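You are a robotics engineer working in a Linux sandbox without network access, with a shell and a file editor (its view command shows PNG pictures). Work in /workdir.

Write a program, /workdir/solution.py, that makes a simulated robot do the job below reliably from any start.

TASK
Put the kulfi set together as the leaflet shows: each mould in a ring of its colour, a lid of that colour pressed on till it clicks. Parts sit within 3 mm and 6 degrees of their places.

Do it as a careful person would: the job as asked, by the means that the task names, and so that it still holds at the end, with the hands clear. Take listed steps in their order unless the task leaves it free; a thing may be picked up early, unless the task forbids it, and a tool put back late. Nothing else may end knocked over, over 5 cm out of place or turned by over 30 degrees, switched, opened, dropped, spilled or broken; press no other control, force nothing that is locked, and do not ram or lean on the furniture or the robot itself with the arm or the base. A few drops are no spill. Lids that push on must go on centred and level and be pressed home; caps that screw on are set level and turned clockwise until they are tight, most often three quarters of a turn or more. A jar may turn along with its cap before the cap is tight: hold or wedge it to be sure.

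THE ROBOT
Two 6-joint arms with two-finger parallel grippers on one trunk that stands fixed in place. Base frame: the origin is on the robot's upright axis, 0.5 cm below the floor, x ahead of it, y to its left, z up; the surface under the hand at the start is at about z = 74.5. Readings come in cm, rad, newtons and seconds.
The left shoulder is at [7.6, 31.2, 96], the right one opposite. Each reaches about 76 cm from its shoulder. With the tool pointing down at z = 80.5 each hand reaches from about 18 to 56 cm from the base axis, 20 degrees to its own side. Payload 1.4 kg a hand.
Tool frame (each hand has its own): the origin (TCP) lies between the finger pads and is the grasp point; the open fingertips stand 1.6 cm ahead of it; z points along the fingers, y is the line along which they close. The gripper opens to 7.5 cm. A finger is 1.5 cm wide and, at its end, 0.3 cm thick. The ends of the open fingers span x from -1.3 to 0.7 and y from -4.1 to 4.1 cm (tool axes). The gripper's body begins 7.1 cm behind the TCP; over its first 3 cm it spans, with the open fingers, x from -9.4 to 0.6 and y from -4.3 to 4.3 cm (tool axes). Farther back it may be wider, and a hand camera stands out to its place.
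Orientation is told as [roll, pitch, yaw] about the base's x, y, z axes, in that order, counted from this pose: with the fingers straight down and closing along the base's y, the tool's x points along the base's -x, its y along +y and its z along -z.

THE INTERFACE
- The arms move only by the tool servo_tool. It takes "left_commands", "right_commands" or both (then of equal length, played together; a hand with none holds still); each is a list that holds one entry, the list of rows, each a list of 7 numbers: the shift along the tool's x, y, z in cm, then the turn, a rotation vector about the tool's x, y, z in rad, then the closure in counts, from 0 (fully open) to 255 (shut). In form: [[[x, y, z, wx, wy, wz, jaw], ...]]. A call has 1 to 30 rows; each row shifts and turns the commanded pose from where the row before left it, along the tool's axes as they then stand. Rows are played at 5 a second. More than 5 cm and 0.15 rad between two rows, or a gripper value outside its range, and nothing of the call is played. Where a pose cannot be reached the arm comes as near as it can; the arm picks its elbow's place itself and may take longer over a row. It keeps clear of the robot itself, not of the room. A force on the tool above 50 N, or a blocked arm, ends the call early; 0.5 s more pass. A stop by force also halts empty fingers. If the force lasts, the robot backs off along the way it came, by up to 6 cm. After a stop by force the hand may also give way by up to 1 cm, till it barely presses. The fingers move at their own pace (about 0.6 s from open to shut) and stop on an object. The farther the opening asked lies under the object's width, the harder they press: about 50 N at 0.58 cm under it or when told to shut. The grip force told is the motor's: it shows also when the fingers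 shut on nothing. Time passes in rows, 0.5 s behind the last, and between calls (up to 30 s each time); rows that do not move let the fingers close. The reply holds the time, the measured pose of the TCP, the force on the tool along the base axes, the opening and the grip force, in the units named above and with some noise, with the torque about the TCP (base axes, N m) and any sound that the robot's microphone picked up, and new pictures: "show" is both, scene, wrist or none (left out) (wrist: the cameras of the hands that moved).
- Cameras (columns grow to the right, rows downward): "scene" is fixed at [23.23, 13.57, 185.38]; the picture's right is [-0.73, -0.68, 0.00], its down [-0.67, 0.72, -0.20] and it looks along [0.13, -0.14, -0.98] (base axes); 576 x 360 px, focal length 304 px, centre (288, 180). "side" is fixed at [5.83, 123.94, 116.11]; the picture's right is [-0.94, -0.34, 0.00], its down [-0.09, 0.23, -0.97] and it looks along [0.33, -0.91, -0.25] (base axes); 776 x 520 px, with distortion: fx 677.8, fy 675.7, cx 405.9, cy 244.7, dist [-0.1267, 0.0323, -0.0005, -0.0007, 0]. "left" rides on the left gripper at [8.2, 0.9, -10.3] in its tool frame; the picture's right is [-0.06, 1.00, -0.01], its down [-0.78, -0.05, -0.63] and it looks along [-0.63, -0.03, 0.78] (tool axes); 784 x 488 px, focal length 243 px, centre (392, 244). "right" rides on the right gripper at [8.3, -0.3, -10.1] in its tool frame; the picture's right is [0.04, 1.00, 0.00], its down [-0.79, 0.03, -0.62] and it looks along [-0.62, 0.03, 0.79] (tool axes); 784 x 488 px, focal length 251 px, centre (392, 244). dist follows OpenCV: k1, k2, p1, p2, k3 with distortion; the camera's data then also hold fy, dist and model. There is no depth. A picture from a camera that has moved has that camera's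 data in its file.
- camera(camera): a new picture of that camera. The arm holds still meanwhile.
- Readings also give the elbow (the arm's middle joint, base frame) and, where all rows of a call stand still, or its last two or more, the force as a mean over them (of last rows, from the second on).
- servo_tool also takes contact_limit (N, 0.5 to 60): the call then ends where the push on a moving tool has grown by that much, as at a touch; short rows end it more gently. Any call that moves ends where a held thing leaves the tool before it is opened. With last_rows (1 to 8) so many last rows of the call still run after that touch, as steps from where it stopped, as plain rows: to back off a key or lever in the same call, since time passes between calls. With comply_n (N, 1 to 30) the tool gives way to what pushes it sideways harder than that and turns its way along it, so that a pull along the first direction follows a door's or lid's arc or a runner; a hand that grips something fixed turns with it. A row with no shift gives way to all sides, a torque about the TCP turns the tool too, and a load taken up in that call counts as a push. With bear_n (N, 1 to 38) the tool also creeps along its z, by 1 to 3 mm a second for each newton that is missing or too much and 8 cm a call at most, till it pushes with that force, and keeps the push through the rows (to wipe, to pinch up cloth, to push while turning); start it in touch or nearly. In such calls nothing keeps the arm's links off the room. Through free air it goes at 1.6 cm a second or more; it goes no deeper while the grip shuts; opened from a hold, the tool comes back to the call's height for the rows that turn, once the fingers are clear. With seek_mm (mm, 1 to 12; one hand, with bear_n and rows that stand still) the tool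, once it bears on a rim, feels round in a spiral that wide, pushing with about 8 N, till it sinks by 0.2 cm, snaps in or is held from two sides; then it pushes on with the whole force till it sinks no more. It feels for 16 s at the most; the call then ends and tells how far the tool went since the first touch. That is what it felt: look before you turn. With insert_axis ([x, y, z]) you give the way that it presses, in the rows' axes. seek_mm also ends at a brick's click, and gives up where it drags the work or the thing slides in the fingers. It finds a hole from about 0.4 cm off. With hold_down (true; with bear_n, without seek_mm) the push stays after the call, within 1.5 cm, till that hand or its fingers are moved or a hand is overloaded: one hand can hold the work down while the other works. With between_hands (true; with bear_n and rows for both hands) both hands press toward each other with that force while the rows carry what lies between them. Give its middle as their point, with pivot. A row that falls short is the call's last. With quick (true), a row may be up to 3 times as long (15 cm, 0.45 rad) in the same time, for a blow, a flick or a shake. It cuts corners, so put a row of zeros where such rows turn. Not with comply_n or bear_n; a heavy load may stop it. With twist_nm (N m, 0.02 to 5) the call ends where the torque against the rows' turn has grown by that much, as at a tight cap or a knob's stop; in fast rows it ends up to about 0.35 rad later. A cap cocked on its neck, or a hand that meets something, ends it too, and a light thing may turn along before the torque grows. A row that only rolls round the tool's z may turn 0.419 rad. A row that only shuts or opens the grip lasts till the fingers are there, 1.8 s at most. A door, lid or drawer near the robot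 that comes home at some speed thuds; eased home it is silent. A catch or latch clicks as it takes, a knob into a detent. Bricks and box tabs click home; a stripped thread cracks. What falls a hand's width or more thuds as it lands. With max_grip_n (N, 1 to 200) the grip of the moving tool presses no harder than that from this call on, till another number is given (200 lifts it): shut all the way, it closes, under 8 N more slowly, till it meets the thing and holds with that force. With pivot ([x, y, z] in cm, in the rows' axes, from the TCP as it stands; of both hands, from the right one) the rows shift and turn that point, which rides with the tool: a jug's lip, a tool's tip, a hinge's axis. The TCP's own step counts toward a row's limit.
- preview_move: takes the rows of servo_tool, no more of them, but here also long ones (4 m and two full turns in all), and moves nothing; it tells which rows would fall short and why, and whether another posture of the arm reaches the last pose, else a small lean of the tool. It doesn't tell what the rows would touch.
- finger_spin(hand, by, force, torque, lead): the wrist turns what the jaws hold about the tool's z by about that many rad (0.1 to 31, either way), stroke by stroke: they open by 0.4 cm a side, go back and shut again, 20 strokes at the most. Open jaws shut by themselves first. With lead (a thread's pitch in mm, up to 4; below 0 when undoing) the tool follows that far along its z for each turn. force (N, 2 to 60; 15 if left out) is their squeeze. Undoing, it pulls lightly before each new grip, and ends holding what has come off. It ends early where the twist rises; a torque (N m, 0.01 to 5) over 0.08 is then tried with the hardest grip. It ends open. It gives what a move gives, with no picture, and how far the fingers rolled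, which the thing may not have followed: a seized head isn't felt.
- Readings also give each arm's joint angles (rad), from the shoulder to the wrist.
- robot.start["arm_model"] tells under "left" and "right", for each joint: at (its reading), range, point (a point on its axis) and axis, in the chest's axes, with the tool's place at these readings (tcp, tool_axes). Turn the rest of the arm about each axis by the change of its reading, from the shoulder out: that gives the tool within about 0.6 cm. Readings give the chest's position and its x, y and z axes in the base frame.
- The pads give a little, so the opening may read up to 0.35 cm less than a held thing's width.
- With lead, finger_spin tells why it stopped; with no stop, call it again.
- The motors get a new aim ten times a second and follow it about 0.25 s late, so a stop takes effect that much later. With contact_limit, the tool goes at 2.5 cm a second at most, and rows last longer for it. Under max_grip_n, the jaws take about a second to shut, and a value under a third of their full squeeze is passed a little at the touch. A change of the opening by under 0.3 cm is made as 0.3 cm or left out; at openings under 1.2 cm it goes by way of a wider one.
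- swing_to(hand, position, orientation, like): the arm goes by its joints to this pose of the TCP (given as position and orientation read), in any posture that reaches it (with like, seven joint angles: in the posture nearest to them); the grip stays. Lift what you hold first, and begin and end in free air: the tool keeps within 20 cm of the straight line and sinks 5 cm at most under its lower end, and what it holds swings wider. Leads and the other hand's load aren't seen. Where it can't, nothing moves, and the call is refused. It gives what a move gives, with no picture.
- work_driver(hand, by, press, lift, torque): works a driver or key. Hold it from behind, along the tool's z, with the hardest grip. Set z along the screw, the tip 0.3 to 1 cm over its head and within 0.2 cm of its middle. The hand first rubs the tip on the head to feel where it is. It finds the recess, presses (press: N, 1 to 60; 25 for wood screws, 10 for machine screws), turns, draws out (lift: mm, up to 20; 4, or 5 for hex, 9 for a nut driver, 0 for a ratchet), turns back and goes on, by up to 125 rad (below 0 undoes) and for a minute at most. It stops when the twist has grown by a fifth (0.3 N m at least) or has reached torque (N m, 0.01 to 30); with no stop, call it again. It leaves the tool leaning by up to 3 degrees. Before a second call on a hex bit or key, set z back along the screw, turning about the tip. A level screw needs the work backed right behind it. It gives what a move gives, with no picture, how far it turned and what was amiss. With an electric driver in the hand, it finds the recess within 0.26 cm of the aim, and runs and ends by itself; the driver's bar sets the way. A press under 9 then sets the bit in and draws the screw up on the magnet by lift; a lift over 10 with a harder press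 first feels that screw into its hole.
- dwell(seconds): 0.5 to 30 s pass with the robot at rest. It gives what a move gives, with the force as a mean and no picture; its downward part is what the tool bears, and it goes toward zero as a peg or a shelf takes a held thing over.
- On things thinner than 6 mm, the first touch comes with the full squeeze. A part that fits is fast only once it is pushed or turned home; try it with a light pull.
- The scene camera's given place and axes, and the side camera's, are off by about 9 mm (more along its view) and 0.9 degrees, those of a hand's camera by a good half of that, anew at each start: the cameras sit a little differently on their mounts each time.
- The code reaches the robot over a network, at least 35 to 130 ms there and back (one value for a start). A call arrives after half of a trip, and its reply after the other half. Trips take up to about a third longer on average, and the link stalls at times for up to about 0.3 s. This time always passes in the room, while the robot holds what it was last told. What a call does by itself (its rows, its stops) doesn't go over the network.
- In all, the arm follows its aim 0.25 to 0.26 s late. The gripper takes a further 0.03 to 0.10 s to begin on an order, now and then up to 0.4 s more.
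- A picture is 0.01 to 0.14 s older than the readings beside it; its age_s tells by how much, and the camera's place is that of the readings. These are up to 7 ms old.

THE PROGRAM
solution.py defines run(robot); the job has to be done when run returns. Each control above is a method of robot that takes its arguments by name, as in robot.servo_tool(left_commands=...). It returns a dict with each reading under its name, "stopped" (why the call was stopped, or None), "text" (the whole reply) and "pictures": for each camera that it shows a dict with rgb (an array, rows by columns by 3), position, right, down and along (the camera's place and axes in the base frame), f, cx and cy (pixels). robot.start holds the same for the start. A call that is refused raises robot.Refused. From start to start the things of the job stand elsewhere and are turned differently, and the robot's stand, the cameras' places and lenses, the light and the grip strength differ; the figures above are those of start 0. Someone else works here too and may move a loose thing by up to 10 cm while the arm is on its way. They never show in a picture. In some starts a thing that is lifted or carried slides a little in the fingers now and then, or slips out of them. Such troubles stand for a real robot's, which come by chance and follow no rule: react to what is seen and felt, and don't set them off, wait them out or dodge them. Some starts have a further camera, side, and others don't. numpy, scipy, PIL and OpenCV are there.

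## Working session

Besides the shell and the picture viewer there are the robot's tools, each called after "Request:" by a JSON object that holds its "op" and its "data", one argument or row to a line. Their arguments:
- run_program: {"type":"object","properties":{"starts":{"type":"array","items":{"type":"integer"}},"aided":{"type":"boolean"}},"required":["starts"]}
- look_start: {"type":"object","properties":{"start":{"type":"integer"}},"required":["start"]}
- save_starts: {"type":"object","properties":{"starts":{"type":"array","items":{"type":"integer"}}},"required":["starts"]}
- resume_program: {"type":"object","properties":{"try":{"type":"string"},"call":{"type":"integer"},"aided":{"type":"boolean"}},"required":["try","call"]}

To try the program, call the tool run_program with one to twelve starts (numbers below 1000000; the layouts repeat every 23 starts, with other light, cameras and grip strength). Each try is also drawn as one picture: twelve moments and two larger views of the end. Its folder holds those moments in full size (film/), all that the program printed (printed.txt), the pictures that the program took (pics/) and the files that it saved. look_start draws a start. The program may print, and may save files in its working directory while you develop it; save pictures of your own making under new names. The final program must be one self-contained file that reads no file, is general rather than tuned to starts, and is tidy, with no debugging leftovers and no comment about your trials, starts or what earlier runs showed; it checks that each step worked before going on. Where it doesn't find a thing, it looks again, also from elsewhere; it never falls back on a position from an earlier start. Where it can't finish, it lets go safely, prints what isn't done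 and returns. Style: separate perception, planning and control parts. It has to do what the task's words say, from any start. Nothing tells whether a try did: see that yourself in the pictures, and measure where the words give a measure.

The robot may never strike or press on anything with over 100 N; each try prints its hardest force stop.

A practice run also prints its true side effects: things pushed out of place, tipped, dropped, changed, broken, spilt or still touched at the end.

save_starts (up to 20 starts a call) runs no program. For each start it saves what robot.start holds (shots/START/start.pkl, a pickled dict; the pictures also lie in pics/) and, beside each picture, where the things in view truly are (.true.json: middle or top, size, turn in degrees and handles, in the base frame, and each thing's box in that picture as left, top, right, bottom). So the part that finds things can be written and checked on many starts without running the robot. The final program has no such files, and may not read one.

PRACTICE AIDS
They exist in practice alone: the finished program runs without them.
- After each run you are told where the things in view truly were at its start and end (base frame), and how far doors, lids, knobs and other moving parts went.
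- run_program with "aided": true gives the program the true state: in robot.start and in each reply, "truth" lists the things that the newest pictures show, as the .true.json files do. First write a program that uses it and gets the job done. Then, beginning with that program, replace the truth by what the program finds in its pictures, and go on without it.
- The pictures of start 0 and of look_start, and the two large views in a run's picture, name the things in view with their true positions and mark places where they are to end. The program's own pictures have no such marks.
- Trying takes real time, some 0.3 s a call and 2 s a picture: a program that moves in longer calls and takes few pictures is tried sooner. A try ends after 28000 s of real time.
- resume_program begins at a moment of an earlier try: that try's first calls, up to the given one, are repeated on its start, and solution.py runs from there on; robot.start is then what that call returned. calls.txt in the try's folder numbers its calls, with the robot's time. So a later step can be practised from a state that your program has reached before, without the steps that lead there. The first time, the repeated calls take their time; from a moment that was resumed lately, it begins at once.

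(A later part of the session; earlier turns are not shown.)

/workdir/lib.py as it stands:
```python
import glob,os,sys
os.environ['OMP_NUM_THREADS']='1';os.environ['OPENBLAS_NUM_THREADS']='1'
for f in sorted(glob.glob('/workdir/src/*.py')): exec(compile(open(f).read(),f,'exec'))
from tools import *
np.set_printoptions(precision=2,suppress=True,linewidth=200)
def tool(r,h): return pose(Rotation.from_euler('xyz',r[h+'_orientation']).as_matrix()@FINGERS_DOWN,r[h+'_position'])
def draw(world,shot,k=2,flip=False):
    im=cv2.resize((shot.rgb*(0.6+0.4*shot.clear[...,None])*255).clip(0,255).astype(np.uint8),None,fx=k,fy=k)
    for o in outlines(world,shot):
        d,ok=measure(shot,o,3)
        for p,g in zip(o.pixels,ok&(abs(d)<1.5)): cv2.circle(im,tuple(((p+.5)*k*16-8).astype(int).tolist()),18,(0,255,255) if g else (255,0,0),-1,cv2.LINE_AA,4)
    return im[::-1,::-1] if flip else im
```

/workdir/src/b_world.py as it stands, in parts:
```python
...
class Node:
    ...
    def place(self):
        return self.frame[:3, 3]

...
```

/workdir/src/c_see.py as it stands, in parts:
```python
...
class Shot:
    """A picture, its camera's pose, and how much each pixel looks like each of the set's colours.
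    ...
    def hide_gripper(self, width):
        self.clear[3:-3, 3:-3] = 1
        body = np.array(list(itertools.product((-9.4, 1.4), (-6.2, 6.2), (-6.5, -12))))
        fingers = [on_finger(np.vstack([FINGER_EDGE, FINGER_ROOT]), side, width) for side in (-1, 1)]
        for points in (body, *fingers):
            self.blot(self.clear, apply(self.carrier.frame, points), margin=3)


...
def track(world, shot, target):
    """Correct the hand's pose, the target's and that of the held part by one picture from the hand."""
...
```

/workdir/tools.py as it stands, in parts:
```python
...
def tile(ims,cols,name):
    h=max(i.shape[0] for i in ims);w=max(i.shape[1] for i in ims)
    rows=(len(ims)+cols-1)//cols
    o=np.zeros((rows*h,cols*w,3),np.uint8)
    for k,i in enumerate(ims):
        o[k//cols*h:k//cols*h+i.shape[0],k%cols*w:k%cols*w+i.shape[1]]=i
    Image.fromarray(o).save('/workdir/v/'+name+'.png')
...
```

```bash
cd /workdir && awk '$1>=409 && $1<=565' runs/013_start8/trace.txt | cut -c1-190
```

```text
 409    track cam [ 0.16 -0.34  0.43  0.49  0.56  0.02] tgt [44.45  9.74 81.85] 22/24 376/384 lean [ 0.02 -0.02  0.12]
 409 PLAN 1.3s yellow lid [ 44.44 -11.4 ] left t26 h-47 c0.2 -> left t26 h-25 c0.1 None
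 410       mv r 30 [ 38.68 -45.3  109.95] lag [27.24  4.98  1.95] F [ 3 -1  3] w 3.77   
 411       mv r 14 [ 11.78 -50.66 108.26] lag [ 0.34 -0.38  0.26] F [ 0 -2  3] w 3.77   
 412       mv l 30 [ 49.52   3.44 100.67] lag [ 5.95 13.57 17.69] F [-5  3 -3] w 3.72   
 413       mv l 16 [ 43.65 -10.1   83.89] lag [0.08 0.03 0.91] F [1 0 0] w 3.72   
 414    track cam [ 0.08 -0.06  0.18 -0.36  0.4   0.19] tgt [ 44.36 -11.43  73.69] 62/66 62/66
 415       mv l 2 [ 43.53 -10.1   82.2 ] lag [0.03 0.04 0.92] F [-3  2  0] w 3.72   
 416       mv l 1 [ 43.54 -10.18  81.48] lag [ 0.02 -0.04  1.  ] F [0 1 1] w 3.72   
 417       mv l 1 [ 43.56 -10.1   80.68] lag [ 0.03 -0.01  0.89] F [ 1 -1  0] w 3.72   
 418       mv l 1 [ 43.5  -10.07  80.14] lag [-0.04  0.02  0.8 ] F [0 0 1] w 3.72   
 419       mv l 1 [ 43.53 -10.05  79.84] lag [-0.04  0.06  0.78] F [ 2 -2  1] w 3.72   
 420       mv l 1 [ 43.55 -10.1   79.64] lag [-0.04  0.04  0.83] F [-4  2  1] w 3.72   
 421       mv l 1 [ 43.55 -10.13  79.4 ] lag [-0.05  0.01  0.84] F [-3  2  2] w 3.72   
 422       mv l 1 [ 43.62 -10.18  79.23] lag [ 0.01 -0.06  0.92] F [0 0 1] w 3.72   
 422     glide [-0.06  0.08 -0.04 -0.19  0.08  0.02]
 423    track cam [ 0.1  -0.08  0.13 -0.41  0.32  0.26] tgt [ 44.34 -11.38  73.69] 73/74 73/74
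 424       mv l 1 [ 43.53 -10.1   78.48] lag [-0.06 -0.05  0.92] F [-1 -1  1] w 3.72   
 425       mv l 1 [ 43.57 -10.13  77.92] lag [-0.06 -0.11  0.87] F [0 0 1] w 3.72   
 426       mv l 1 [ 43.57 -10.15  77.58] lag [-0.06 -0.17  0.87] F [-2  1  1] w 3.72   
 427       mv l 1 [ 43.56 -10.14  77.35] lag [-0.08 -0.21  0.89] F [ 0 -1  0] w 3.72   
 428       mv l 1 [ 43.62 -10.08  77.16] lag [-0.04 -0.2   0.95] F [0 0 0] w 3.72   
 429       mv l 1 [ 43.61 -10.06  76.85] lag [-0.03 -0.19  0.89] F [ 0 -1  1] w 3.72   
 429     glide [-0.03  0.   -0.08 -0.27  0.11 -0.05]
 430       mv l 6 [ 43.56 -10.04  76.47] lag [-0.08 -0.17  0.51] F [ 0 -1  1] w 1.33   
 431       mv l 7 [43.19 -9.54 80.4 ] lag [-0.45  0.33 -1.56] F [ 3 -3  0] w 1.33   
 432       mv l 15 [52.05  8.9  90.05] lag [-0.42  0.07 -0.82] F [ 4 -2  0] w 1.33   
 433    track cam [0.17 0.04 0.17 0.01 0.01 0.45] tgt [53.95  8.41 74.31] 35/40 400/420 lean [-0.07  0.82 -0.53] load [ 0.46 -0.04  2.84] 27.3 55/59 tilt 2.9 1
 434       mv l 2 [52.42  9.1  89.97] lag [-0.55 -0.01 -0.92] F [-1 -1  1] w 1.33   
 435       mv l 1 [52.59  9.1  89.59] lag [-0.44 -0.05 -0.5 ] F [ 0  0 -1] w 1.33   
 436       mv l 1 [52.52  9.18 88.89] lag [-0.46 -0.02 -0.4 ] F [ 2 -1  2] w 1.33   
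 437       mv l 1 [52.6   9.23 88.5 ] lag [-0.37  0.02 -0.19] F [3 0 1] w 1.33   
 438       mv l 1 [52.61  9.2  88.15] lag [-0.31  0.02 -0.05] F [ 3 -1  0] w 1.33   
 439       mv l 1 [52.44  9.28 87.63] lag [-0.41  0.11 -0.18] F [2 0 0] w 1.33   
 440       mv l 1 [52.55  9.23 87.61] lag [-0.33  0.11  0.05] F [ 2 -1  0] w 1.33   
 441       mv l 1 [52.56  9.21 87.49] lag [-0.29  0.11  0.18] F [2 0 0] w 1.33   
 442       mv l 1 [52.54  9.22 87.25] lag [-0.27  0.13  0.19] F [ 2 -1  0] w 1.33   
 443       mv l 1 [52.59  9.16 87.2 ] lag [-0.19  0.09  0.39] F [1 0 1] w 1.33   
 444       mv l 1 [52.55  9.23 86.9 ] lag [-0.17  0.14  0.34] F [ 4 -2  0] w 1.33   
 444     glide [-0.06 -0.04 -0.04  0.47  1.4  -0.03]
 445    track cam [ 0.12 -0.01  0.1   0.18  0.19  0.32] tgt [53.98  8.33 74.38] 22/25 428/447 lean [0.   0.39 0.07] load [ 0.43 -0.04  2.82] 25.6 33/38 tilt 3.0 3
 446       mv l 1 [52.75  9.1  86.67] lag [-0.05  0.09  0.83] F [1 0 1] w 1.33   
 447       mv l 1 [52.69  9.12 85.92] lag [-0.06  0.1   0.73] F [1 1 1] w 1.33   
 448       mv l 1 [52.67  9.07 85.54] lag [-0.07  0.06  0.78] F [ 0 -1  0] w 1.33   
 449       mv l 1 [52.63  9.04 85.26] lag [-0.11  0.01  0.81] F [-2  0  1] w 1.33   
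 450       mv l 1 [52.77  9.1  85.28] lag [0.01 0.02 1.08] F [-2  0  2] w 1.33   
 451       mv l 1 [52.81  9.07 85.29] lag [ 0.11 -0.01  1.34] F [0 0 4] w 1.33   
 452       mv l 1 [52.8   9.1  85.23] lag [ 0.19 -0.01  1.53] F [ 0 -1  8] w 1.33   
 453       mv l 1 [52.72  9.01 85.22] lag [ 0.19 -0.1   1.77] F [-1  0  8] w 1.33   
 454       mv l 1 [52.71  9.04 85.2 ] lag [ 0.22 -0.13  2.  ] F [0 0 7] w 1.33   
 455       mv l 1 [52.75  9.11 85.21] lag [ 0.29 -0.11  2.26] F [ 0  0 10] w 1.33   
 456       mv l 1 [52.72  9.06 85.2 ] lag [ 0.31 -0.16  2.5 ] F [ 0  0 10] w 1.33   
 456     glide [-0.06  0.05 -0.72  2.1   4.21 -0.02]
 456 SETBACK the yellow lid did not go down into its place
 457       mv l 6 [51.86  9.45 86.22] lag [-0.55  0.23 -1.48] F [-1  0 -2] w 1.33   
 458       mv l 17 [ 29.86  25.66 107.04] lag [ 0.22 -0.17  0.04] F [ 1 -1  0] w 1.33   
 460 WORLD True 0.3s s 0.9396 z 73.69 stand [51.26  6.3 ] -53.9 yl[38.1 31.5] gl[67.  41.5] gl[ 65.3 -30.5] []
 461       mv l 16 [51.84  9.37 90.88] lag [-0.72  0.39  0.  ] F [-2  2 -1] w 1.33   
 462    track cam [ 0.11  0.3   0.12 -0.09 -0.06  0.22] tgt [54.    8.37 74.33] 35/39 387/410 lean [-0.05  0.28 -0.22] load [ 0.47 -0.02  2.78] 26.8 56/61 tilt 2.1 2
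 463       mv l 2 [53.06  8.69 90.46] lag [-0.24  0.2   0.49] F [-2  2  0] w 1.33   
 464       mv l 1 [52.76  8.82 89.32] lag [-0.24  0.21  0.15] F [ 3 -1  2] w 1.33   
 465       mv l 1 [52.76  8.84 88.67] lag [-0.12  0.18  0.26] F [ 3 -2  0] w 1.33   
 466       mv l 1 [52.55  8.95 87.92] lag [-0.2   0.25  0.07] F [ 1 -1  1] w 1.33   
 467       mv l 1 [52.6   8.89 87.8 ] lag [-0.15  0.22  0.29] F [ 1 -2  1] w 1.33   
 468       mv l 1 [52.53  8.95 87.44] lag [-0.18  0.27  0.24] F [2 0 1] w 1.33   
 469       mv l 1 [52.61  8.92 87.39] lag [-0.11  0.27  0.44] F [ 1 -1  0] w 1.33   
 470       mv l 1 [52.64  8.9  87.3 ] lag [-0.04  0.26  0.6 ] F [ 0 -1  1] w 1.33   
 471       mv l 1 [52.61  8.87 87.03] lag [-0.01  0.23  0.58] F [0 0 0] w 1.33   
 472       mv l 1 [52.51  8.95 86.72] lag [-0.06  0.28  0.52] F [0 0 1] w 1.33   
 472     glide [ 0.02 -0.04  0.06  0.29  1.22  0.24]
 473    track cam [ 0.04  0.12  0.1  -0.01  0.12  0.1 ] tgt [53.97  8.22 74.38] 19/24 427/448 lean [0.01 0.04 0.05] load [ 0.44 -0.04  2.84] 25.5 32/37 tilt 2.4 2
 474       mv l 1 [52.63  8.88 86.38] lag [0.01 0.23 0.84] F [0 0 1] w 1.33   
 475       mv l 1 [52.58  8.9  85.72] lag [-0.02  0.22  0.75] F [0 1 0] w 1.33   
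 476       mv l 1 [52.59  8.9  85.47] lag [-0.01  0.2   0.87] F [0 1 2] w 1.33   
 477       mv l 1 [52.64  8.89 85.11] lag [0.04 0.18 0.8 ] F [0 0 0] w 1.33   
 478       mv l 1 [52.61  8.91 84.96] lag [0.04 0.17 0.9 ] F [ 2 -1  1] w 1.33   
 479       mv l 1 [52.57  8.89 84.61] lag [0.02 0.14 0.8 ] F [1 0 1] w 1.33   
 479     glide [ 0.01  0.04 -0.12  1.31  2.36  0.07]
 480       mv l 2 [52.5   8.97 84.52] lag [ 0.83 -0.18  2.04] F [-2  1  5] w 1.33   
 481       mv l 2 [52.48  8.95 84.47] lag [ 1.65 -0.55  3.27] F [-1  1  8] w 1.33   
 482       mv l 2 [52.44  8.93 84.4 ] lag [ 2.46 -0.94  4.43] F [-3  2 11] w 1.33   
 483       mv l 2 [52.46  8.97 84.36] lag [ 3.33 -1.31  5.58] F [-4  1 14] w 1.33   
 484       mv l 2 [52.44  8.97 84.3 ] lag [ 4.19 -1.7   6.66] F [-2  2 17] w 1.33   
 485       mv l 2 [52.39  9.   84.19] lag [ 5.03 -2.06  7.65] F [-2  2 22] w 1.33  snap 
 485   !! None snap
 486       mv l 8 [52.51  8.91 84.45] lag [-0.04  0.16  0.64] F [0 1 6] w 1.33   
 486     press 36 True
 487       mv l 3 [52.61  8.89 84.37] lag [0.06 0.14 0.56] F [1 0 1] w 3.71   
 488       mv l 8 [52.27  9.04 89.45] lag [-0.28  0.29 -1.36] F [-1  1 -2] w 3.72   
 489    track cam [ 0.14  0.29  0.14 -0.15  0.02  0.26] tgt [54.03  8.39 81.92] 41/41 433/448 lean [ 0.05  0.01 -0.09]
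 489 PLAN 0.8s yellow lid [38.06 31.49] left t14 h28 c0.3 -> left t14 h-31 c0.1 None
 490       mv l 30 [36.76 31.2  83.47] lag [-0.05 -0.16  0.29] F [ 0 -1  1] w 3.72   
 491       mv l 1 [36.76 31.13 83.49] lag [-0.05 -0.23  0.31] F [0 0 2] w 3.72   
 492    track cam [-0.07  0.02  0.08  0.3  -0.29  0.04] tgt [38.19 31.46 73.69] 62/66 62/66
 493       mv l 2 [36.68 31.38 82.14] lag [-0.26 -0.15  0.22] F [-2  0  1] w 3.72   
 494       mv l 1 [36.87 31.33 81.47] lag [-0.19 -0.15  0.35] F [0 0 1] w 3.72   
 495       mv l 1 [36.89 31.37 80.71] lag [-0.18 -0.09  0.25] F [0 0 0] w 3.72   
 496       mv l 1 [36.99 31.36 80.39] lag [-0.07 -0.06  0.37] F [0 0 1] w 3.72   
 497       mv l 1 [36.91 31.32 80.05] lag [-0.09 -0.06  0.36] F [0 0 2] w 3.72   
 498       mv l 1 [36.87 31.3  79.84] lag [-0.11 -0.07  0.4 ] F [0 0 0] w 3.72   
 499       mv l 1 [36.87 31.28 79.62] lag [-0.12 -0.09  0.43] F [-1  1  1] w 3.72   
 500       mv l 1 [36.82 31.27 79.33] lag [-0.18 -0.11  0.39] F [0 0 1] w 3.72   
 500     glide [ 0.06  0.03 -0.05 -0.04 -0.01 -0.45]
 501    track cam [-0.17  0.02 -0.01  0.36 -0.28 -0.17] tgt [38.21 31.39 73.69] 69/70 69/70
 502       mv l 1 [36.81 31.19 78.44] lag [-0.2  -0.15  0.27] F [-1  1  1] w 3.72   
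 503       mv l 1 [36.88 31.2  78.01] lag [-0.15 -0.14  0.34] F [0 1 1] w 3.72   
 504       mv l 1 [36.82 31.18 77.62] lag [-0.18 -0.16  0.31] F [-1 -1  1] w 3.72   
 505       mv l 1 [36.89 31.2  77.42] lag [-0.13 -0.15  0.36] F [1 1 2] w 3.72   
 506       mv l 1 [36.86 31.19 77.12] lag [-0.13 -0.16  0.31] F [ 0 -1  1] w 3.72   
 507       mv l 1 [36.9  31.25 76.79] lag [-0.08 -0.11  0.23] F [0 0 1] w 3.72   
 507     glide [-0.06 -0.05  0.01  0.09 -0.12 -0.77]
 508       mv l 6 [36.81 31.35 76.62] lag [-0.17 -0.01  0.06] F [-2  0  0] w 1.29   
 509       mv l 7 [36.32 31.34 81.73] lag [-0.66 -0.02 -0.83] F [ 1  1 -2] w 1.29   
 510       mv l 30 [47.69  5.27 91.66] lag [-0.2   0.01  0.41] F [-6  4 -2] w 1.28   
 511       mv l 1 [47.73  5.3  91.67] lag [-0.16  0.04  0.42] F [-2  2 -1] w 1.28   
 512    track cam [ 0.05  0.12  0.27 -0.32 -0.36  0.42] tgt [48.68  4.49 74.36] 11/24 316/338 lean [-0.02  0.65  0.25] load [ 0.44 -0.01  3.11] 13.5 47/49 tilt 2.2 1
 513       mv l 2 [47.85  4.84 90.64] lag [-0.2  -0.11  0.33] F [-3  3  0] w 1.28   
 514       mv l 1 [47.67  4.98 89.84] lag [-0.43 -0.05  0.33] F [ 4 -2  1] w 1.28   
 515       mv l 1 [47.85  4.95 89.55] lag [-0.39 -0.08  0.7 ] F [ 2 -1  1] w 1.28   
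 516       mv l 1 [47.84  4.98 88.87] lag [-0.44 -0.07  0.6 ] F [-1  1 -1] w 1.28   
 517       mv l 1 [47.91  4.92 88.53] lag [-0.41 -0.13  0.63] F [ 1 -2  1] w 1.28   
 518       mv l 1 [47.93  4.93 88.17] lag [-0.38 -0.15  0.55] F [ 3 -2  0] w 1.28   
 519       mv l 1 [47.86  5.02 87.82] lag [-0.43 -0.09  0.45] F [ 0 -1  0] w 1.28   
 520       mv l 1 [47.91  4.98 87.6 ] lag [-0.41 -0.11  0.48] F [ 1 -1  1] w 1.28   
 520     glide [-0.01  0.    0.02 -0.28 -0.35  0.31]
 521    track cam [-0.09 -0.05  0.25 -0.1  -0.03  0.28] tgt [48.65  4.34 74.38] 7/8 362/370 lean [-0.    0.12  0.8 ] load [ 0.42 -0.01  3.11] 11.1 34/34 tilt 1.6 1
 522       mv l 1 [48.06  4.89 87.06] lag [-0.33 -0.2   0.64] F [-3  2  0] w 1.28   
 523       mv l 1 [48.06  4.92 86.66] lag [-0.31 -0.22  0.79] F [ 0 -2  1] w 1.28   
 524       mv l 1 [48.02  4.98 86.15] lag [-0.33 -0.19  0.71] F [1 0 1] w 1.28   
 525       mv l 1 [48.03  5.02 86.02] lag [-0.32 -0.15  0.85] F [ 2 -2  5] w 1.28   
 526       mv l 1 [48.04  5.02 86.01] lag [-0.31 -0.13  1.09] F [0 0 4] w 1.28   
 527       mv l 1 [48.    5.04 86.  ] lag [-0.34 -0.08  1.33] F [2 0 6] w 1.28   
 528       mv l 1 [48.02  5.04 85.97] lag [-0.33 -0.04  1.55] F [1 0 6] w 1.28   
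 529       mv l 1 [48.03  5.   85.97] lag [-0.32 -0.05  1.8 ] F [2 0 7] w 1.28   
 530       mv l 1 [48.03  5.02 85.95] lag [-0.32 -0.01  2.03] F [ 2 -2  9] w 1.28   
 531       mv l 1 [48.11  4.94 85.82] lag [-0.23 -0.07  2.15] F [ 3 -1  8] w 1.28   
 532       mv l 1 [48.16  4.91 85.8 ] lag [-0.13 -0.13  2.38] F [ 5 -2  8] w 1.28   
 533       mv l 1 [48.09  4.95 85.77] lag [-0.11 -0.13  2.35] F [ 1 -1  9] w 1.28   
 534       mv l 1 [48.13  4.94 85.71] lag [-0.02 -0.16  2.54] F [ 1 -1 10] w 1.28   
 535       mv l 1 [48.2   4.89 85.7 ] lag [ 0.13 -0.24  2.78] F [ 2 -1 11] w 1.28   
 536       mv l 1 [48.22  4.85 85.62] lag [ 0.27 -0.34  2.95] F [ 2 -1 10] w 1.28   
 537       mv l 1 [48.21  4.86 85.59] lag [ 0.39 -0.42  3.17] F [ 1  0 11] w 1.28   
 538       mv l 1 [48.21  4.88 85.55] lag [ 0.53 -0.48  3.38] F [ 2 -1 11] w 1.28   
 539       mv l 1 [48.25  4.87 85.51] lag [ 0.7  -0.56  3.59] F [ 3 -2 13] w 1.29   
 540       mv l 1 [48.2   4.86 85.5 ] lag [ 0.81 -0.65  3.83] F [ 2  0 12] w 1.28   
 541       mv l 1 [48.23  4.87 85.47] lag [ 0.98 -0.73  4.05] F [ 2 -1 14] w 1.29   
 542       mv l 1 [48.23  4.87 85.42] lag [ 1.14 -0.82  4.25] F [ 1 -1 13] w 1.29   
 543       mv l 1 [48.27  4.82 85.4 ] lag [ 1.34 -0.95  4.48] F [ 1  0 14] w 1.29   
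 544       mv l 1 [48.27  4.85 85.37] lag [ 1.53 -1.04  4.7 ] F [ 1  0 15] w 1.29   
 545       mv l 1 [48.25  4.84 85.31] lag [ 1.7  -1.15  4.89] F [ 1  0 15] w 1.29   
 546       mv l 1 [48.24  4.84 85.3 ] lag [ 1.87 -1.26  5.13] F [ 1  1 16] w 1.29   
 547       mv l 1 [48.24  4.86 85.27] lag [ 2.05 -1.35  5.35] F [ 1  0 16] w 1.29   
 548       mv l 1 [48.25  4.88 85.26] lag [ 2.24 -1.43  5.59] F [ 1  0 17] w 1.29   
 549       mv l 1 [48.27  4.88 85.23] lag [ 2.46 -1.52  5.81] F [ 0  0 19] w 1.29   
 550       mv l 1 [48.23  4.84 85.19] lag [ 2.63 -1.66  6.02] F [ 1  1 20] w 1.29   
 550     glide [-0.31  0.2  -0.12  5.44  9.08  0.26]
 551       mv l 2 [48.18  4.79 85.13] lag [ 3.33 -2.16  6.97] F [-2  2 18] w 1.29   
 552       mv l 2 [48.24  4.96 85.01] lag [ 4.11 -2.51  7.82] F [-1  1 23] w 1.29   
 553       mv l 2 [48.26  4.9  84.81] lag [ 4.93 -2.94  8.56] F [-3  3 25] w 1.29   
 554       mv l 2 [48.1   5.01 84.3 ] lag [ 5.6  -3.27  8.95] F [-1  1 27] w 1.29   
 555       mv l 2 [48.07  4.89 84.21] lag [ 6.25 -3.72  9.77] F [-4  4 30] w 1.29   
 556       mv l 2 [48.11  4.87 84.19] lag [ 6.96 -4.19 10.62] F [-1  1 34] w 1.29   
 557       mv l 2 [48.13  4.93 84.18] lag [ 7.7  -4.61 11.44] F [-4  2 35] w 1.29   
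 558       mv l 2 [48.13  4.94 84.14] lag [ 8.45 -5.03 12.2 ] F [-4  3 38] w 1.29   
 559       mv l 2 [48.14  4.9  84.1 ] lag [ 9.22 -5.51 12.93] F [-4  2 42] w 1.29   
 560       mv l 2 [48.12  4.91 84.01] lag [ 9.98 -5.97 13.57] F [-8  5 44] w 1.29   
 561       mv l 2 [48.86  4.49 85.28] lag [11.49 -6.86 15.54] F [-1  1  1] w 1.29 stopped in row 2 (left hand): the arm was blocked; the commanded pose is now the measured one  
 561   !! stopped in row 2 (left hand): the arm was blocked; the commanded pose is now the measured one None
 561 SETBACK the left arm stopped: stopped in row 2 (left hand): the arm was blocked; the commanded pose is now the measured one
 562       mv l 6 [48.29  4.72 88.87] lag [-0.57  0.23 -1.41] F [-4  2 -1] w 1.29   
 563       mv l 17 [ 30.1   25.23 107.09] lag [ 0.46 -0.6   0.09] F [ 1 -1  1] w 1.29   
 565 WORLD True 0.3s s 0.9396 z 73.69 stand [51.3   6.33] -54.1 gl[67.  41.4] gl[ 65.3 -30.5] []
 565 SETBACK the left hand can't reach its goal
```

View /workdir/runs/013_start8/film.png

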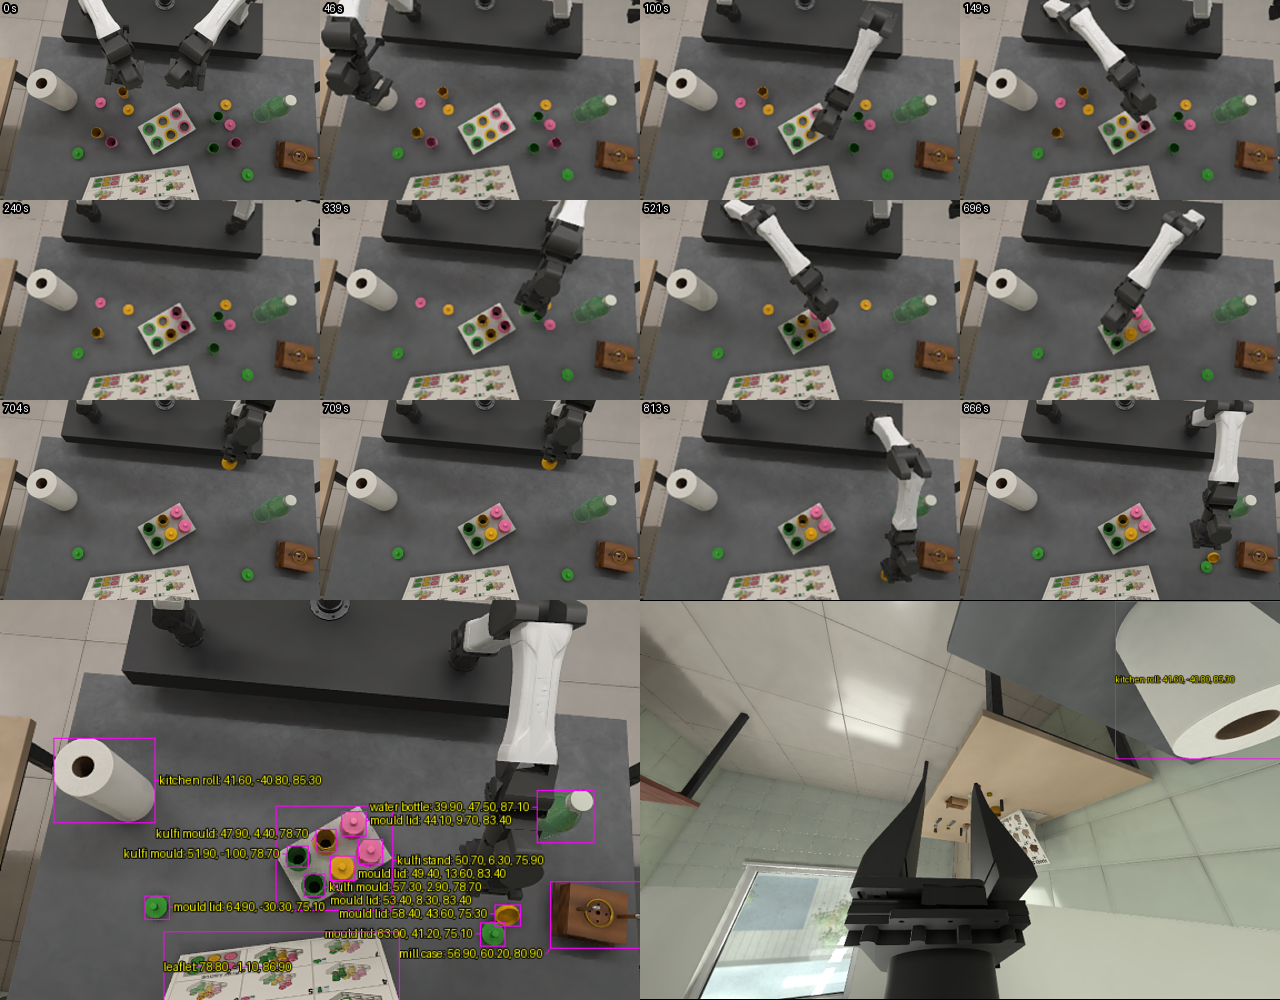

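```bash
cd /workdir && head -30 runs/013_start8/calls.txt | cut -c1-150; ls runs/013_start8/pics | head -12; ls exp; cat runs/013_start8/pics/$(ls runs/013_start8/pics | grep json | sed -n 20p) | cut -c1-700
```

```text
1 1.2 s servo_tool
2 4.0 s servo_tool
3 9.8 s servo_tool
4 11.0 s servo_tool
5 13.7 s servo_tool
6 19.5 s servo_tool
7 19.6 s camera
8 24.1 s servo_tool
9 24.1 s camera
10 27.6 s servo_tool
11 27.7 s camera
12 30.1 s servo_tool
13 30.2 s camera
14 32.4 s servo_tool
15 32.5 s camera
16 37.4 s servo_tool
17 42.0 s servo_tool
18 42.1 s camera
19 45.5 s servo_tool
20 45.6 s camera
21 48.0 s servo_tool
22 48.1 s camera
23 50.3 s servo_tool
24 50.4 s camera
25 58.8 s servo_tool
26 65.5 s servo_tool
27 65.6 s camera
28 66.7 s servo_tool
29 67.5 s servo_tool
30 68.3 s servo_tool
000_left.json
000_left.png
000_right.json
000_right.png
000_scene.json
000_scene.png
000_side.json
000_side.png
009_scene.json
009_scene.png
011_left.json
011_left.png
base.py
e1.py
e2.py
e3.py
e4.py
e5.py
e6.py
e7.py
f1.py
f2.py
fing.pkl
geom.py
k1.py
k2.py
m1.py
p1.py
s1.py
s2.py
s3.py
s4.py
s5.py
vis0.py
{"position": [48.04, -22.37, 90.65], "right": [-0.6028, 0.7979, 0.002], "down": [0.2846, 0.2127, 0.9347], "along": [0.7454, 0.5639, -0.3553], "f": 234.2, "cx": 392.0, "cy": 244.0, "age_s": 0.032}
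```

```bash
cd /workdir && for s in 15 21 4; do echo == $s; grep -v ' mv ' runs/013_start$s/trace.txt | cut -c1-170 | grep -B5 -A1 -E 'SETBACK' | head -60; done
```

```text
== 15
 289    track cam [-0.08  0.19  0.32 -0.15 -0.07  0.14] tgt [44.58  4.86 74.01] 64/64 244/249 load [ 2.33 -0.06  7.06] 24.9 43/45 tilt 2.4 2
 299     glide [-0.08  0.06  0.01 -0.59  2.83 -0.14]
 302    track cam [-0.05  0.19  0.37 -0.14  0.27  0.21] tgt [44.6   4.9  74.66] 28/30 288/293 lean [-0.05  0.37 -0.04]
 302 PLAN 4.5s yellow lid [ 40. -30.] right t20 h-0 c0.0 -> right t20 h55 c0.0 [34.   10.   74.01]
 307    track cam [-0.14  0.18 -0.05 -0.19 -0.03 -0.19] tgt [ 40.   -30.    74.01] 0/54 0/54 REFUTED yellow lid [ 0. 54.]
 307 SETBACK the yellow lid is not where it was
 311 WORLD True 0.4s s 0.9581 z 74.01 stand [50.75  9.12] -119.6 yl[ 57.1 -20.2] gl[ 45.6 -10.2] pl[35.6 37. ] pl[58.4 48.8] gl[58.  38.7] yl[ 49.1 -33.9] []
--
 554     glide [-0.16 -0.1   0.46  0.56 -0.76  0.33]
 559    track cam [ 0.21 -0.12  0.31 -0.15  0.53  0.21] tgt [53.8   7.52 74.78] 0/0 394/400 lean [ 0.07 -0.63 -0.1 ] load [0.59 0.02 2.54] 20.8 51/53 tilt 0.8 1
 567     glide [-0.01 -0.01  0.18 -0.35 -0.93 -0.02]
 568    track cam [ 0.23 -0.11  0.26 -0.12  0.44  0.25] tgt [53.79  7.52 74.74] 0/0 461/463 lean [ 0.03 -0.3   0.01] load [0.59 0.03 2.53] 18.7 30/30 tilt 1.3 1
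 581     glide [-0.42  0.17 -1.86  3.26  7.96 -0.05]
 581 SETBACK the pink lid did not go down into its place
 585 WORLD True 0.2s s 0.9581 z 74.01 stand [50.94  9.28] -120.2 gl[ 45.7 -10.2] gl[58.  38.7] []
--
 649     glide [-0.18 -0.03 -0.09  0.07  0.82 -0.02]
 650    track cam [ 0.08  0.08  0.15 -0.1   0.2   0.18] tgt [53.92  7.6  74.72] 0/0 399/428 lean [ 0.01  0.82 -1.83] load [0.85 0.04 2.96] 24.9 34/35 tilt 0.6 1 REFUTED p
 669   !! None snap
 682     glide [-0.62 -0.11 -0.12 -4.44 19.53 -4.86]
 688   !! stopped in row 2 (left hand): the arm was blocked; the commanded pose is now the measured one None
 688 SETBACK the left arm stopped: stopped in row 2 (left hand): the arm was blocked; the commanded pose is now the measured one
 692 WORLD True 0.2s s 0.9581 z 74.01 stand [50.98  9.17] -120.3 gl[ 45.7 -10.3] gl[58.  38.7] []
 694    track cam [-0.19 -0.03  0.04 -0.21 -0.1  -0.06] load [1.41 0.05 1.91] 45.5 40/61 tilt 25.1 59
 702     glide [ 0.15 -0.02  0.01 -0.3  -0.54 -1.03]
 703    track cam [-0.2  -0.14  0.2   0.1  -0.22  0.17] load [1.6  0.02 1.38] 45.6 54/64 tilt 1.1 35
 714     glide [-0.32  0.06 -1.34  2.35  6.7  -0.37]
 714 SETBACK the pink lid did not go down into its place
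 718 WORLD True 0.2s s 0.9581 z 74.01 stand [50.98  9.18] -120.2 gl[ 45.7 -10.2] gl[58.  38.7] []
 720    track cam [-0.22 -0.05  0.13 -0.2   0.12  0.09] load [ 1.66 -0.04  1.35] 39.7 41/67 tilt 1.9 57
 729     glide [ 0.01 -0.   -0.06 -0.11 -0.1  -0.05]
 730    track cam [-0.22 -0.11  0.11 -0.1  -0.12  0.06] load [ 1.53 -0.04  1.43] 37.2 40/65 tilt 2.7 58
 738   !! stopped in row 1 (left hand): the force on the tool passed its limit at 50 N (the readings are from after the stop); the commanded pose is now the measured one 
 738 SETBACK the left arm stopped: stopped in row 1 (left hand): the force on the tool passed its limit at 50 N (the readings are from after the stop); the commanded pose
 742 WORLD True 0.2s s 0.9581 z 74.01 stand [50.99  9.17] -120.3 gl[ 45.7 -10.3] gl[58.  38.8] []
 744    track cam [-0.19 -0.02  0.15 -0.15 -0.01  0.04] load [ 1.48 -0.03  1.08] 31.9 44/68 tilt 4.9 61
 765     glide [-0.19  0.02 -0.15  0.48  4.11 -0.21]
 766    track cam [-0.44 -0.1  -0.05 -0.23 -0.33  0.07] load [1.51 0.02 0.77] 29.1 52/68 tilt 7.3 62 REFUTED green mould [11. 37.]
 769   !! stopped in row 1 (left hand): the force on the tool passed its limit at 52 N (the readings are from after the stop); the commanded pose is now the measured one 
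 769 SETBACK the left arm stopped: stopped in row 1 (left hand): the force on the tool passed its limit at 52 N (the readings are from after the stop); the commanded pose
 773 WORLD True 0.3s s 0.9581 z 74.01 stand [51.01  9.18] -120.4 gl[ 45.6 -10.2] gl[58.  38.8] []
 775    track cam [0.13 0.08 0.26 0.04 0.25 0.14] tgt [48.06 10.77 74.68] 26/28 389/395 lean [-0.03 -0.39  0.03] load [1.56 0.02 0.69] 29.5 35/53 tilt 1.7 70
 784     glide [-0.15  0.05 -0.09  0.35  0.94  0.  ]
 785    track cam [ 0.08 -0.03  0.15 -0.05  0.21  0.15] tgt [48.02 10.73 74.71] 30/31 430/436 lean [-0.01 -0.81  0.08] load [1.56 0.03 0.6 ] 28.9 31/45 tilt 1.6 68
 826     glide [-0.58  0.15 -0.15 15.78 33.97  0.1 ]
 827   !! stopped in row 2 (left hand): the arm was blocked; the commanded pose is now the measured one None
 827 SETBACK the left arm stopped: stopped in row 2 (left hand): the arm was blocked; the commanded pose is now the measured one
 831 WORLD True 0.2s s 0.9581 z 74.01 stand [52.05  8.88] -120.8 gl[ 45.7 -10.3] gl[58.  38.7] []
 833    track cam [ 0.11  0.05  0.23 -0.08  0.3   0.07] tgt [49.17 10.51 74.73] 9/22 335/352 lean [ 0.01  0.64 -2.44] load [1.54 0.02 0.53] 29.8 30/45 tilt 7.3 74
 853     glide [-0.36  0.08 -0.12  3.19  6.4  -0.26]
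 854    track cam [-0.01 -0.14  0.15 -0.18  0.07  0.14] tgt [49.14 10.45 74.78] 21/42 458/489 lean [ 0.06 -1.44 -0.44] load [1.52 0.04 0.52] 29.7 25/45 tilt 7.5 60
 900   !! stopped in row 1 (left hand): the arm was blocked; the commanded pose is now the measured one None
 900 SETBACK the left arm stopped: stopped in row 1 (left hand): the arm was blocked; the commanded pose is now the measured one
 904 WORLD True 0.2s s 0.9581 z 74.01 stand [52.83  8.69] -120.7 gl[ 45.7 -10.3] gl[58.  38.8] []
 906    track cam [ 0.08  0.03  0.24 -0.13  0.32  0.05] tgt [49.93 10.32 74.72] 9/23 339/362 lean [ 0.01  0.75 -2.65] load [1.54 0.02 0.51] 30.6 25/45 tilt 7.1 73
 940     glide [-0.18 -0.64  0.08  4.66 11.05 -0.56]
 941    track cam [-0.15  0.07  0.11 -0.47 -0.12  0.1 ] tgt [49.9  10.27 74.78] 19/38 441/473 lean [ 0.07 -0.59 -3.39] load [1.54 0.02 0.51] 30.6 17/35 tilt 12.7 53
 941 SETBACK the pink lid can't be made out in the fingers
 945 WORLD True 0.2s s 0.9581 z 74.01 stand [52.82  8.72] -120.7 gl[ 45.7 -10.3] gl[58.  38.7] []
--
== 21
 371     glide [ 0.1  -0.04  0.02 -0.03 -0.03  0.25]
 375    track cam [ 0.05 -0.18  0.57  0.52  0.56 -0.27] tgt [48.   10.33 74.59] 0/0 271/274 lean [0.04 0.16 0.19] load [0.81 0.   2.98] 32.1 55/55 tilt 0.3 0
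 383     glide [ 0.07  0.06  0.16  1.08 -0.78 -0.16]
 384    track cam [ 0.12 -0.12  0.6   0.34  0.76 -0.09] tgt [47.89 10.32 74.55] 7/7 368/393 lean [0.01 0.03 0.19] load [0.8 0.  3. ] 31.2 31/31 tilt 0.6 1
 388     glide [-0.37 -0.27 -2.01 -1.7   1.77 -0.11]
 388 SETBACK the pink lid did not go down into its place
 392 WORLD True 0.3s s 0.9773 z 73.83 stand [45.69  2.93] -81.8 yl[ 51.2 -18.9] gl[48.3 39.1] yl[ 59.  -41.5] gl[70.  35.9] []
--
 429     glide [-0.1  -0.09 -0.06  0.44  0.09 -0.17]
 433    track cam [ 0.06 -0.06  0.51  0.27  0.66 -0.49] tgt [48.07 10.29 74.59] 0/0 249/253 lean [0.04 0.38 0.23] load [1.02 0.   2.9 ] 31.7 57/57 tilt 1.1 1
 441     glide [-0.04 -0.05  0.05  0.44 -0.28  0.07]
 442    track cam [ 0.03  0.04  0.6   0.55  0.6  -0.33] tgt [47.99 10.4  74.57] 6/6 344/361 lean [0.03 0.47 0.35] load [1.03 0.   2.89] 31.4 32/32 tilt 0.4 0
 454     glide [-0.34 -0.39 -1.86 -6.    6.48  0.49]
 454 SETBACK the pink lid did not go down into its place
 458 WORLD True 0.3s s 0.9773 z 73.83 stand [45.68  2.98] -82.0 yl[ 51.2 -18.9] gl[48.3 39.1] yl[ 59.1 -41.5] gl[70.  35.8] []
--
 501    track cam [ 0.   -0.18  0.13 -0.41  0.27  0.45] tgt [48.19 10.46 74.54] 0/0 264/308 lean [-0.01  0.95  0.3 ] load [0.3  0.   3.07] 13.5 41/45 tilt 1.4 1 REFUTED p
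 513     glide [-0.15  0.3   0.02  2.1   1.95  0.2 ]
 514    track cam [-0.01 -0.25  0.14 -0.1   0.25  0.43] tgt [48.23 10.5  74.55] 0/0 305/342 lean [0.   0.12 0.19] load [0.3  0.01 3.05] 11.5 25/28 tilt 5.0 2
 555     glide [-0.38  0.06 -0.14 14.64 12.34  0.65]
 557   !! stopped in row 2 (left hand): the force on the tool passed its limit at 53 N (the readings are from after the stop); the commanded pose is now the measured one 
 557 SETBACK the left arm stopped: stopped in row 2 (left hand): the force on the tool passed its limit at 53 N (the readings are from after the stop); the commanded pose
 561 WORLD True 0.3s s 0.9773 z 73.83 stand [45.75  3.03] -82.1 yl[ 51.3 -19. ] gl[48.3 39. ] yl[ 59.1 -41.9] gl[70.  35.8] []
== 4
 228     glide [ 0.02  0.01 -0.06  0.08  0.37 -0.32]
 232    track cam [-0.01  0.07  0.3   0.47  0.56 -0.18] tgt [58.23  5.81 73.64] 77/77 449/460 load [4.15 0.   5.82] 45.2 92/101 tilt 2.6 0
 233     glide [ 0.27  0.24  0.03  2.27 -2.63  0.15]
 234    track cam [ 0.11  0.08  0.43  0.62  0.84 -0.16] tgt [58.15  5.81 73.64] 62/62 564/575 load [3.98 0.04 6.02] 41.9 69/76 tilt 0.4 1
 240     glide [-0.43 -0.36 -3.23 -1.97  3.02  0.1 ]
 240 SETBACK the yellow mould did not go down into its place
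 244 WORLD True 0.3s s 0.9569 z 73.64 stand [53.87 11.68] -78.8 gl[44.7 47.6] yl[53.2 52.5] gl[42.5 -1.1] yl[ 46.8 -17.6] pl[37.4 30.7] ym[48.6 32.4] pl[ 62.8 -25.3] []
```

```bash
cd /workdir && awk '$1>=540 && $1<=582' runs/013_start15/trace.txt | cut -c1-150; echo; awk '$1>=383 && $1<=389' runs/013_start21/trace.txt | cut -c1-150; echo;  awk '$1>=229 && $1<=241' runs/013_start4/trace.txt | cut -c1-150
cat > exp/replay.py <<'E'
import sys;sys.path.insert(0,'/workdir')
from lib import *
class Run:
    def __init__(s,d):
        s.d=glob.glob('/workdir/runs/'+d)[0];s.S,s.heights,s.start=pickle.load(open(s.d+'/snaps.pkl','rb'))
        cams=[int(l.split()[0]) for l in open(s.d+'/calls.txt') if l.split()[-1]=='camera']
        pics=[f for f in sorted(glob.glob(s.d+'/pics/*.png'),key=lambda f:int(os.path.basename(f).split('_')[0])) if not os.path.basename(f).startswith('000_')]
        s.pic=dict(zip(cams,pics));s.calls=[n for n,_ in s.S]
    def picture(s,n):
        f=s.pic[n];p=json.load(open(f[:-4]+'.json'));p['rgb']=np.array(Image.open(f).convert('RGB'));return p
    def at(s,n):
        world,sh,extra,tr=pickle.loads([b for c,b in s.S if c==n][0]);shots=[]
        for carrier,mount,focal,k,w in sh:
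            shot=Shot(s.picture(k),carrier,mount);shot.w=w;shot.hand=s.pic[k].split('_')[-1][:-4]
            if w is not None: shot.hide_gripper(w)
            shots.append(shot)
        return world,shots,extra,tr
E
```

```text
 540       mv l 1 [58.02 48.86 81.15] lag [-0.16  0.29  0.74] F [-4 -2  0] w 3.74   
 541       mv l 1 [58.13 48.91 80.65] lag [-0.15  0.32  0.74] F [-2 -1  1] w 3.74   
 542       mv l 1 [58.29 48.88 80.37] lag [-0.02  0.3   0.81] F [-5 -2  1] w 3.74   
 543       mv l 1 [58.25 48.84 79.94] lag [0.01 0.25 0.64] F [1 0 1] w 3.74   
 544       mv l 1 [58.36 48.89 79.87] lag [0.16 0.27 0.82] F [2 1 2] w 3.74   
 545       mv l 1 [57.98 48.75 78.95] lag [-0.11  0.12  0.15] F [4 1 0] w 3.74   
 545     glide [ 0.2   0.15  0.53  0.44 -1.2   0.38]
 546    track cam [ 0.05 -0.15  0.07  0.48  0.18  0.1 ] tgt [58.37 48.77 74.01] 68/68 68/68
 547       mv l 1 [58.01 48.82 78.77] lag [-0.21  0.09  0.54] F [-3 -2  1] w 3.74   
 548       mv l 1 [58.06 48.87 78.06] lag [-0.27  0.08  0.35] F [-5 -2  1] w 3.74   
 549       mv l 1 [58.21 48.88 77.87] lag [-0.2   0.05  0.46] F [-4 -2  0] w 3.74   
 550       mv l 1 [58.18 48.91 77.67] lag [-0.22  0.06  0.51] F [-3 -1  0] w 3.74   
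 551       mv l 1 [58.24 48.91 77.47] lag [-0.17  0.05  0.56] F [-5 -1  1] w 3.74   
 552       mv l 1 [58.3  48.89 77.25] lag [-0.09  0.03  0.59] F [0 1 0] w 3.74   
 553       mv l 1 [58.45 49.04 77.02] lag [0.13 0.16 0.61] F [3 2 1] w 3.74   
 554       mv l 1 [58.35 49.02 76.6 ] lag [0.18 0.21 0.19] F [4 0 2] w 3.74   
 554     glide [-0.16 -0.1   0.46  0.56 -0.76  0.33]
 555       mv l 6 [58.42 49.11 76.62] lag [0.25 0.3  0.21] F [2 1 2] w 1.35   
 556       mv l 7 [57.92 48.82 81.03] lag [-0.25  0.01 -1.38] F [ 0  0 -2] w 1.35   
 557       mv l 30 [53.88  7.13 95.14] lag [0.09 0.11 3.79] F [-1  1  0] w 1.35   
 558       mv l 3 [53.79  7.14 91.85] lag [-0.    0.12  0.5 ] F [-3  2 -1] w 1.35   
 559    track cam [ 0.21 -0.12  0.31 -0.15  0.53  0.21] tgt [53.8   7.52 74.78] 0/0 394/400 lean [ 0.07 -0.63 -0.1 ] load [0.59 0.02 2.54] 20.8 51/53 
 560       mv l 2 [53.65  7.09 90.23] lag [-0.35  0.24 -0.06] F [0 0 0] w 1.35   
 561       mv l 1 [54.01  6.92 90.01] lag [-0.2   0.14  0.5 ] F [0 0 0] w 1.35   
 562       mv l 1 [53.82  7.   88.82] lag [-0.39  0.2   0.02] F [ 2 -1  0] w 1.35   
 563       mv l 1 [53.98  6.95 88.81] lag [-0.34  0.16  0.36] F [ 3 -2  2] w 1.35   
 564       mv l 1 [54.05  6.9  88.54] lag [-0.28  0.11  0.44] F [ 1 -2  0] w 1.35   
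 565       mv l 1 [53.96  6.96 88.03] lag [-0.34  0.13  0.19] F [ 1 -2  1] w 1.35   
 566       mv l 1 [54.    6.9  87.83] lag [-0.33  0.06  0.24] F [1 0 0] w 1.35   
 567       mv l 1 [54.02  6.97 87.47] lag [-0.31  0.1   0.13] F [ 3 -1  0] w 1.35   
 567     glide [-0.01 -0.01  0.18 -0.35 -0.93 -0.02]
 568    track cam [ 0.23 -0.11  0.26 -0.12  0.44  0.25] tgt [53.79  7.52 74.74] 0/0 461/463 lean [ 0.03 -0.3   0.01] load [0.59 0.03 2.53] 18.7 30/30 
 569       mv l 1 [54.16  6.9  87.29] lag [-0.21  0.04  0.63] F [ 4 -2  4] w 1.35   
 570       mv l 1 [54.16  6.87 87.23] lag [-0.16 -0.01  1.2 ] F [ 3 -3  8] w 1.35   
 571       mv l 1 [54.17  6.87 87.23] lag [-0.1  -0.05  1.8 ] F [3 0 8] w 1.35   
 572       mv l 1 [54.19  6.87 87.19] lag [-0.02 -0.09  2.37] F [ 1 -1 10] w 1.35   
 573       mv l 1 [54.21  6.85 87.18] lag [ 0.07 -0.16  2.94] F [ 0 -1 10] w 1.35   
 574       mv l 1 [54.24  6.82 87.15] lag [ 0.19 -0.24  3.5 ] F [ 1 -1 13] w 1.35   
 575       mv l 1 [54.3   6.79 87.12] lag [ 0.35 -0.34  4.04] F [ 0 -1 14] w 1.35   
 576       mv l 1 [54.4   6.81 87.1 ] lag [ 0.59 -0.42  4.58] F [-2  0 15] w 1.35   
 577       mv l 1 [54.46  6.78 87.13] lag [ 0.86 -0.53  5.16] F [-2  1 16] w 1.35   
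 578       mv l 1 [54.49  6.76 87.16] lag [ 1.13 -0.64  5.19] F [-1  0 15] w 1.35   
 579       mv l 1 [54.49  6.75 87.18] lag [ 1.4  -0.77  5.21] F [-2  0 15] w 1.35   
 580       mv l 1 [54.46  6.77 87.21] lag [ 1.63 -0.86  5.24] F [-1 -1 16] w 1.35   
 581       mv l 1 [54.46  6.78 87.18] lag [ 1.88 -0.96  5.78] F [-2  0 16] w 1.35   
 581     glide [-0.42  0.17 -1.86  3.26  7.96 -0.05]
 581 SETBACK the pink lid did not go down into its place
 582       mv l 6 [52.59  7.8  87.39] lag [0.01 0.06 0.99] F [-5  3  0] w 1.35   

 383       mv r 1 [46.97 10.54 88.4 ] lag [-0.12 -0.17 -0.18] F [-2 -1  0] w 1.36   
 383     glide [ 0.07  0.06  0.16  1.08 -0.78 -0.16]
 384    track cam [ 0.12 -0.12  0.6   0.34  0.76 -0.09] tgt [47.89 10.32 74.55] 7/7 368/393 lean [0.01 0.03 0.19] load [0.8 0.  3. ] 31.2 31/31 tilt 0
 385       mv r 1 [47.18 10.72 88.26] lag [ 0.05 -0.02  0.33] F [2 2 4] w 1.36   
 386       mv r 1 [47.19 10.72 88.26] lag [0.14 0.07 0.94] F [2 2 5] w 1.36   
 387       mv r 1 [47.28 10.79 88.28] lag [0.32 0.22 1.56] F [2 2 4] w 1.36   
 388       mv r 1 [47.39 10.83 88.29] lag [0.58 0.39 2.17] F [3 2 7] w 1.36   
 388     glide [-0.37 -0.27 -2.01 -1.7   1.77 -0.11]
 388 SETBACK the pink lid did not go down into its place
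 389       mv r 6 [46.75 10.34 91.  ] lag [-0.06 -0.1  -0.12] F [-5 -5 -2] w 1.36   

 229       mv r 6 [53.54 -7.57 81.89] lag [0.16 0.39 0.98] F [-1  0  2] w 4.16   
 230       mv r 8 [52.81 -7.98 86.51] lag [-0.57 -0.02 -1.4 ] F [ 0  0 -2] w 4.16   
 231       mv r 11 [57.57  5.56 92.06] lag [-0.12 -0.21  0.8 ] F [-3 -3 -2] w 4.16   
 232    track cam [-0.01  0.07  0.3   0.47  0.56 -0.18] tgt [58.23  5.81 73.64] 77/77 449/460 load [4.15 0.   5.82] 45.2 92/101 tilt 2.6 0
 233       mv r 2 [57.12  5.4  87.93] lag [-0.3  -0.39 -1.64] F [7 5 0] w 4.16   
 233     glide [ 0.27  0.24  0.03  2.27 -2.63  0.15]
 234    track cam [ 0.11  0.08  0.43  0.62  0.84 -0.16] tgt [58.15  5.81 73.64] 62/62 564/575 load [3.98 0.04 6.02] 41.9 69/76 tilt 0.4 1
 235       mv r 1 [57.49  5.69 88.03] lag [-0.11 -0.29 -0.74] F [7 4 0] w 4.16   
 236       mv r 1 [57.49  5.72 87.36] lag [-0.06 -0.27 -0.61] F [2 1 0] w 4.16   
 237       mv r 1 [57.19  5.64 86.27] lag [-0.31 -0.34 -0.9 ] F [-1 -1 -1] w 4.16   
 238       mv r 1 [57.44  5.89 86.44] lag [-0.21 -0.15  0.07] F [0 0 1] w 4.16   
 239       mv r 1 [57.64  5.95 86.42] lag [0.   0.02 0.85] F [1 1 1] w 4.16   
 240       mv r 1 [57.84  6.08 86.29] lag [0.34 0.28 1.52] F [1 2 4] w 4.16   
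 240     glide [-0.43 -0.36 -3.23 -1.97  3.02  0.1 ]
 240 SETBACK the yellow mould did not go down into its place
 241       mv r 6 [57.17  5.46 87.74] lag [-0.33 -0.34 -2.03] F [-3 -3 -2] w 4.16   
```

```bash
cd /workdir && cat > exp/v1.py <<'E'
from replay import *
ims=[]
for d,n in [('013_start15',559),('013_start15',568),('013_start21',375),('013_start21',384),('013_start8',445),('013_start8',521)]:
    R=Run(d);world,(shot,),target,tr=R.at(n)
    track(world,shot,target)
    ims.append(draw(world,shot,2,True)[150:750,384:1184])
    print(d,n,[(t['name'],t['centre'],t.get('tilt')) for t in tr if np.linalg.norm(np.array(t['centre'])[:2]-target.place[:2])<3 and 'stand' not in t['name']])
tile(ims,2,'a')
E
cd exp && python v1.py
```

```text
013_start15 559 [('kulfi mould', [54.3, 7.5, 78.5], 0), ('mould lid', [54.3, 7.4, 83.5], 0), ('mould lid', [54.1, 7.6, 90.0], 1)]
013_start15 568 [('kulfi mould', [54.3, 7.5, 78.5], 0), ('mould lid', [54.3, 7.4, 83.5], 0), ('mould lid', [54.3, 7.4, 85.6], 1)]
013_start21 375 [('kulfi mould', [47.8, 10.4, 78.8], 0), ('mould lid', [47.8, 10.4, 83.7], 0), ('mould lid', [48.4, 10.1, 90.0], 0)]
013_start21 384 [('kulfi mould', [47.8, 10.4, 78.8], 0), ('mould lid', [47.8, 10.4, 83.7], 0), ('mould lid', [47.7, 10.3, 85.8], 1)]
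013_start8 445 [('kulfi mould', [53.3, 8.3, 78.7], 0), ('mould lid', [53.3, 8.4, 85.9], 3)]
013_start8 521 [('kulfi mould', [47.9, 4.3, 78.7], 0), ('mould lid', [48.1, 4.2, 85.6], 1)]
```

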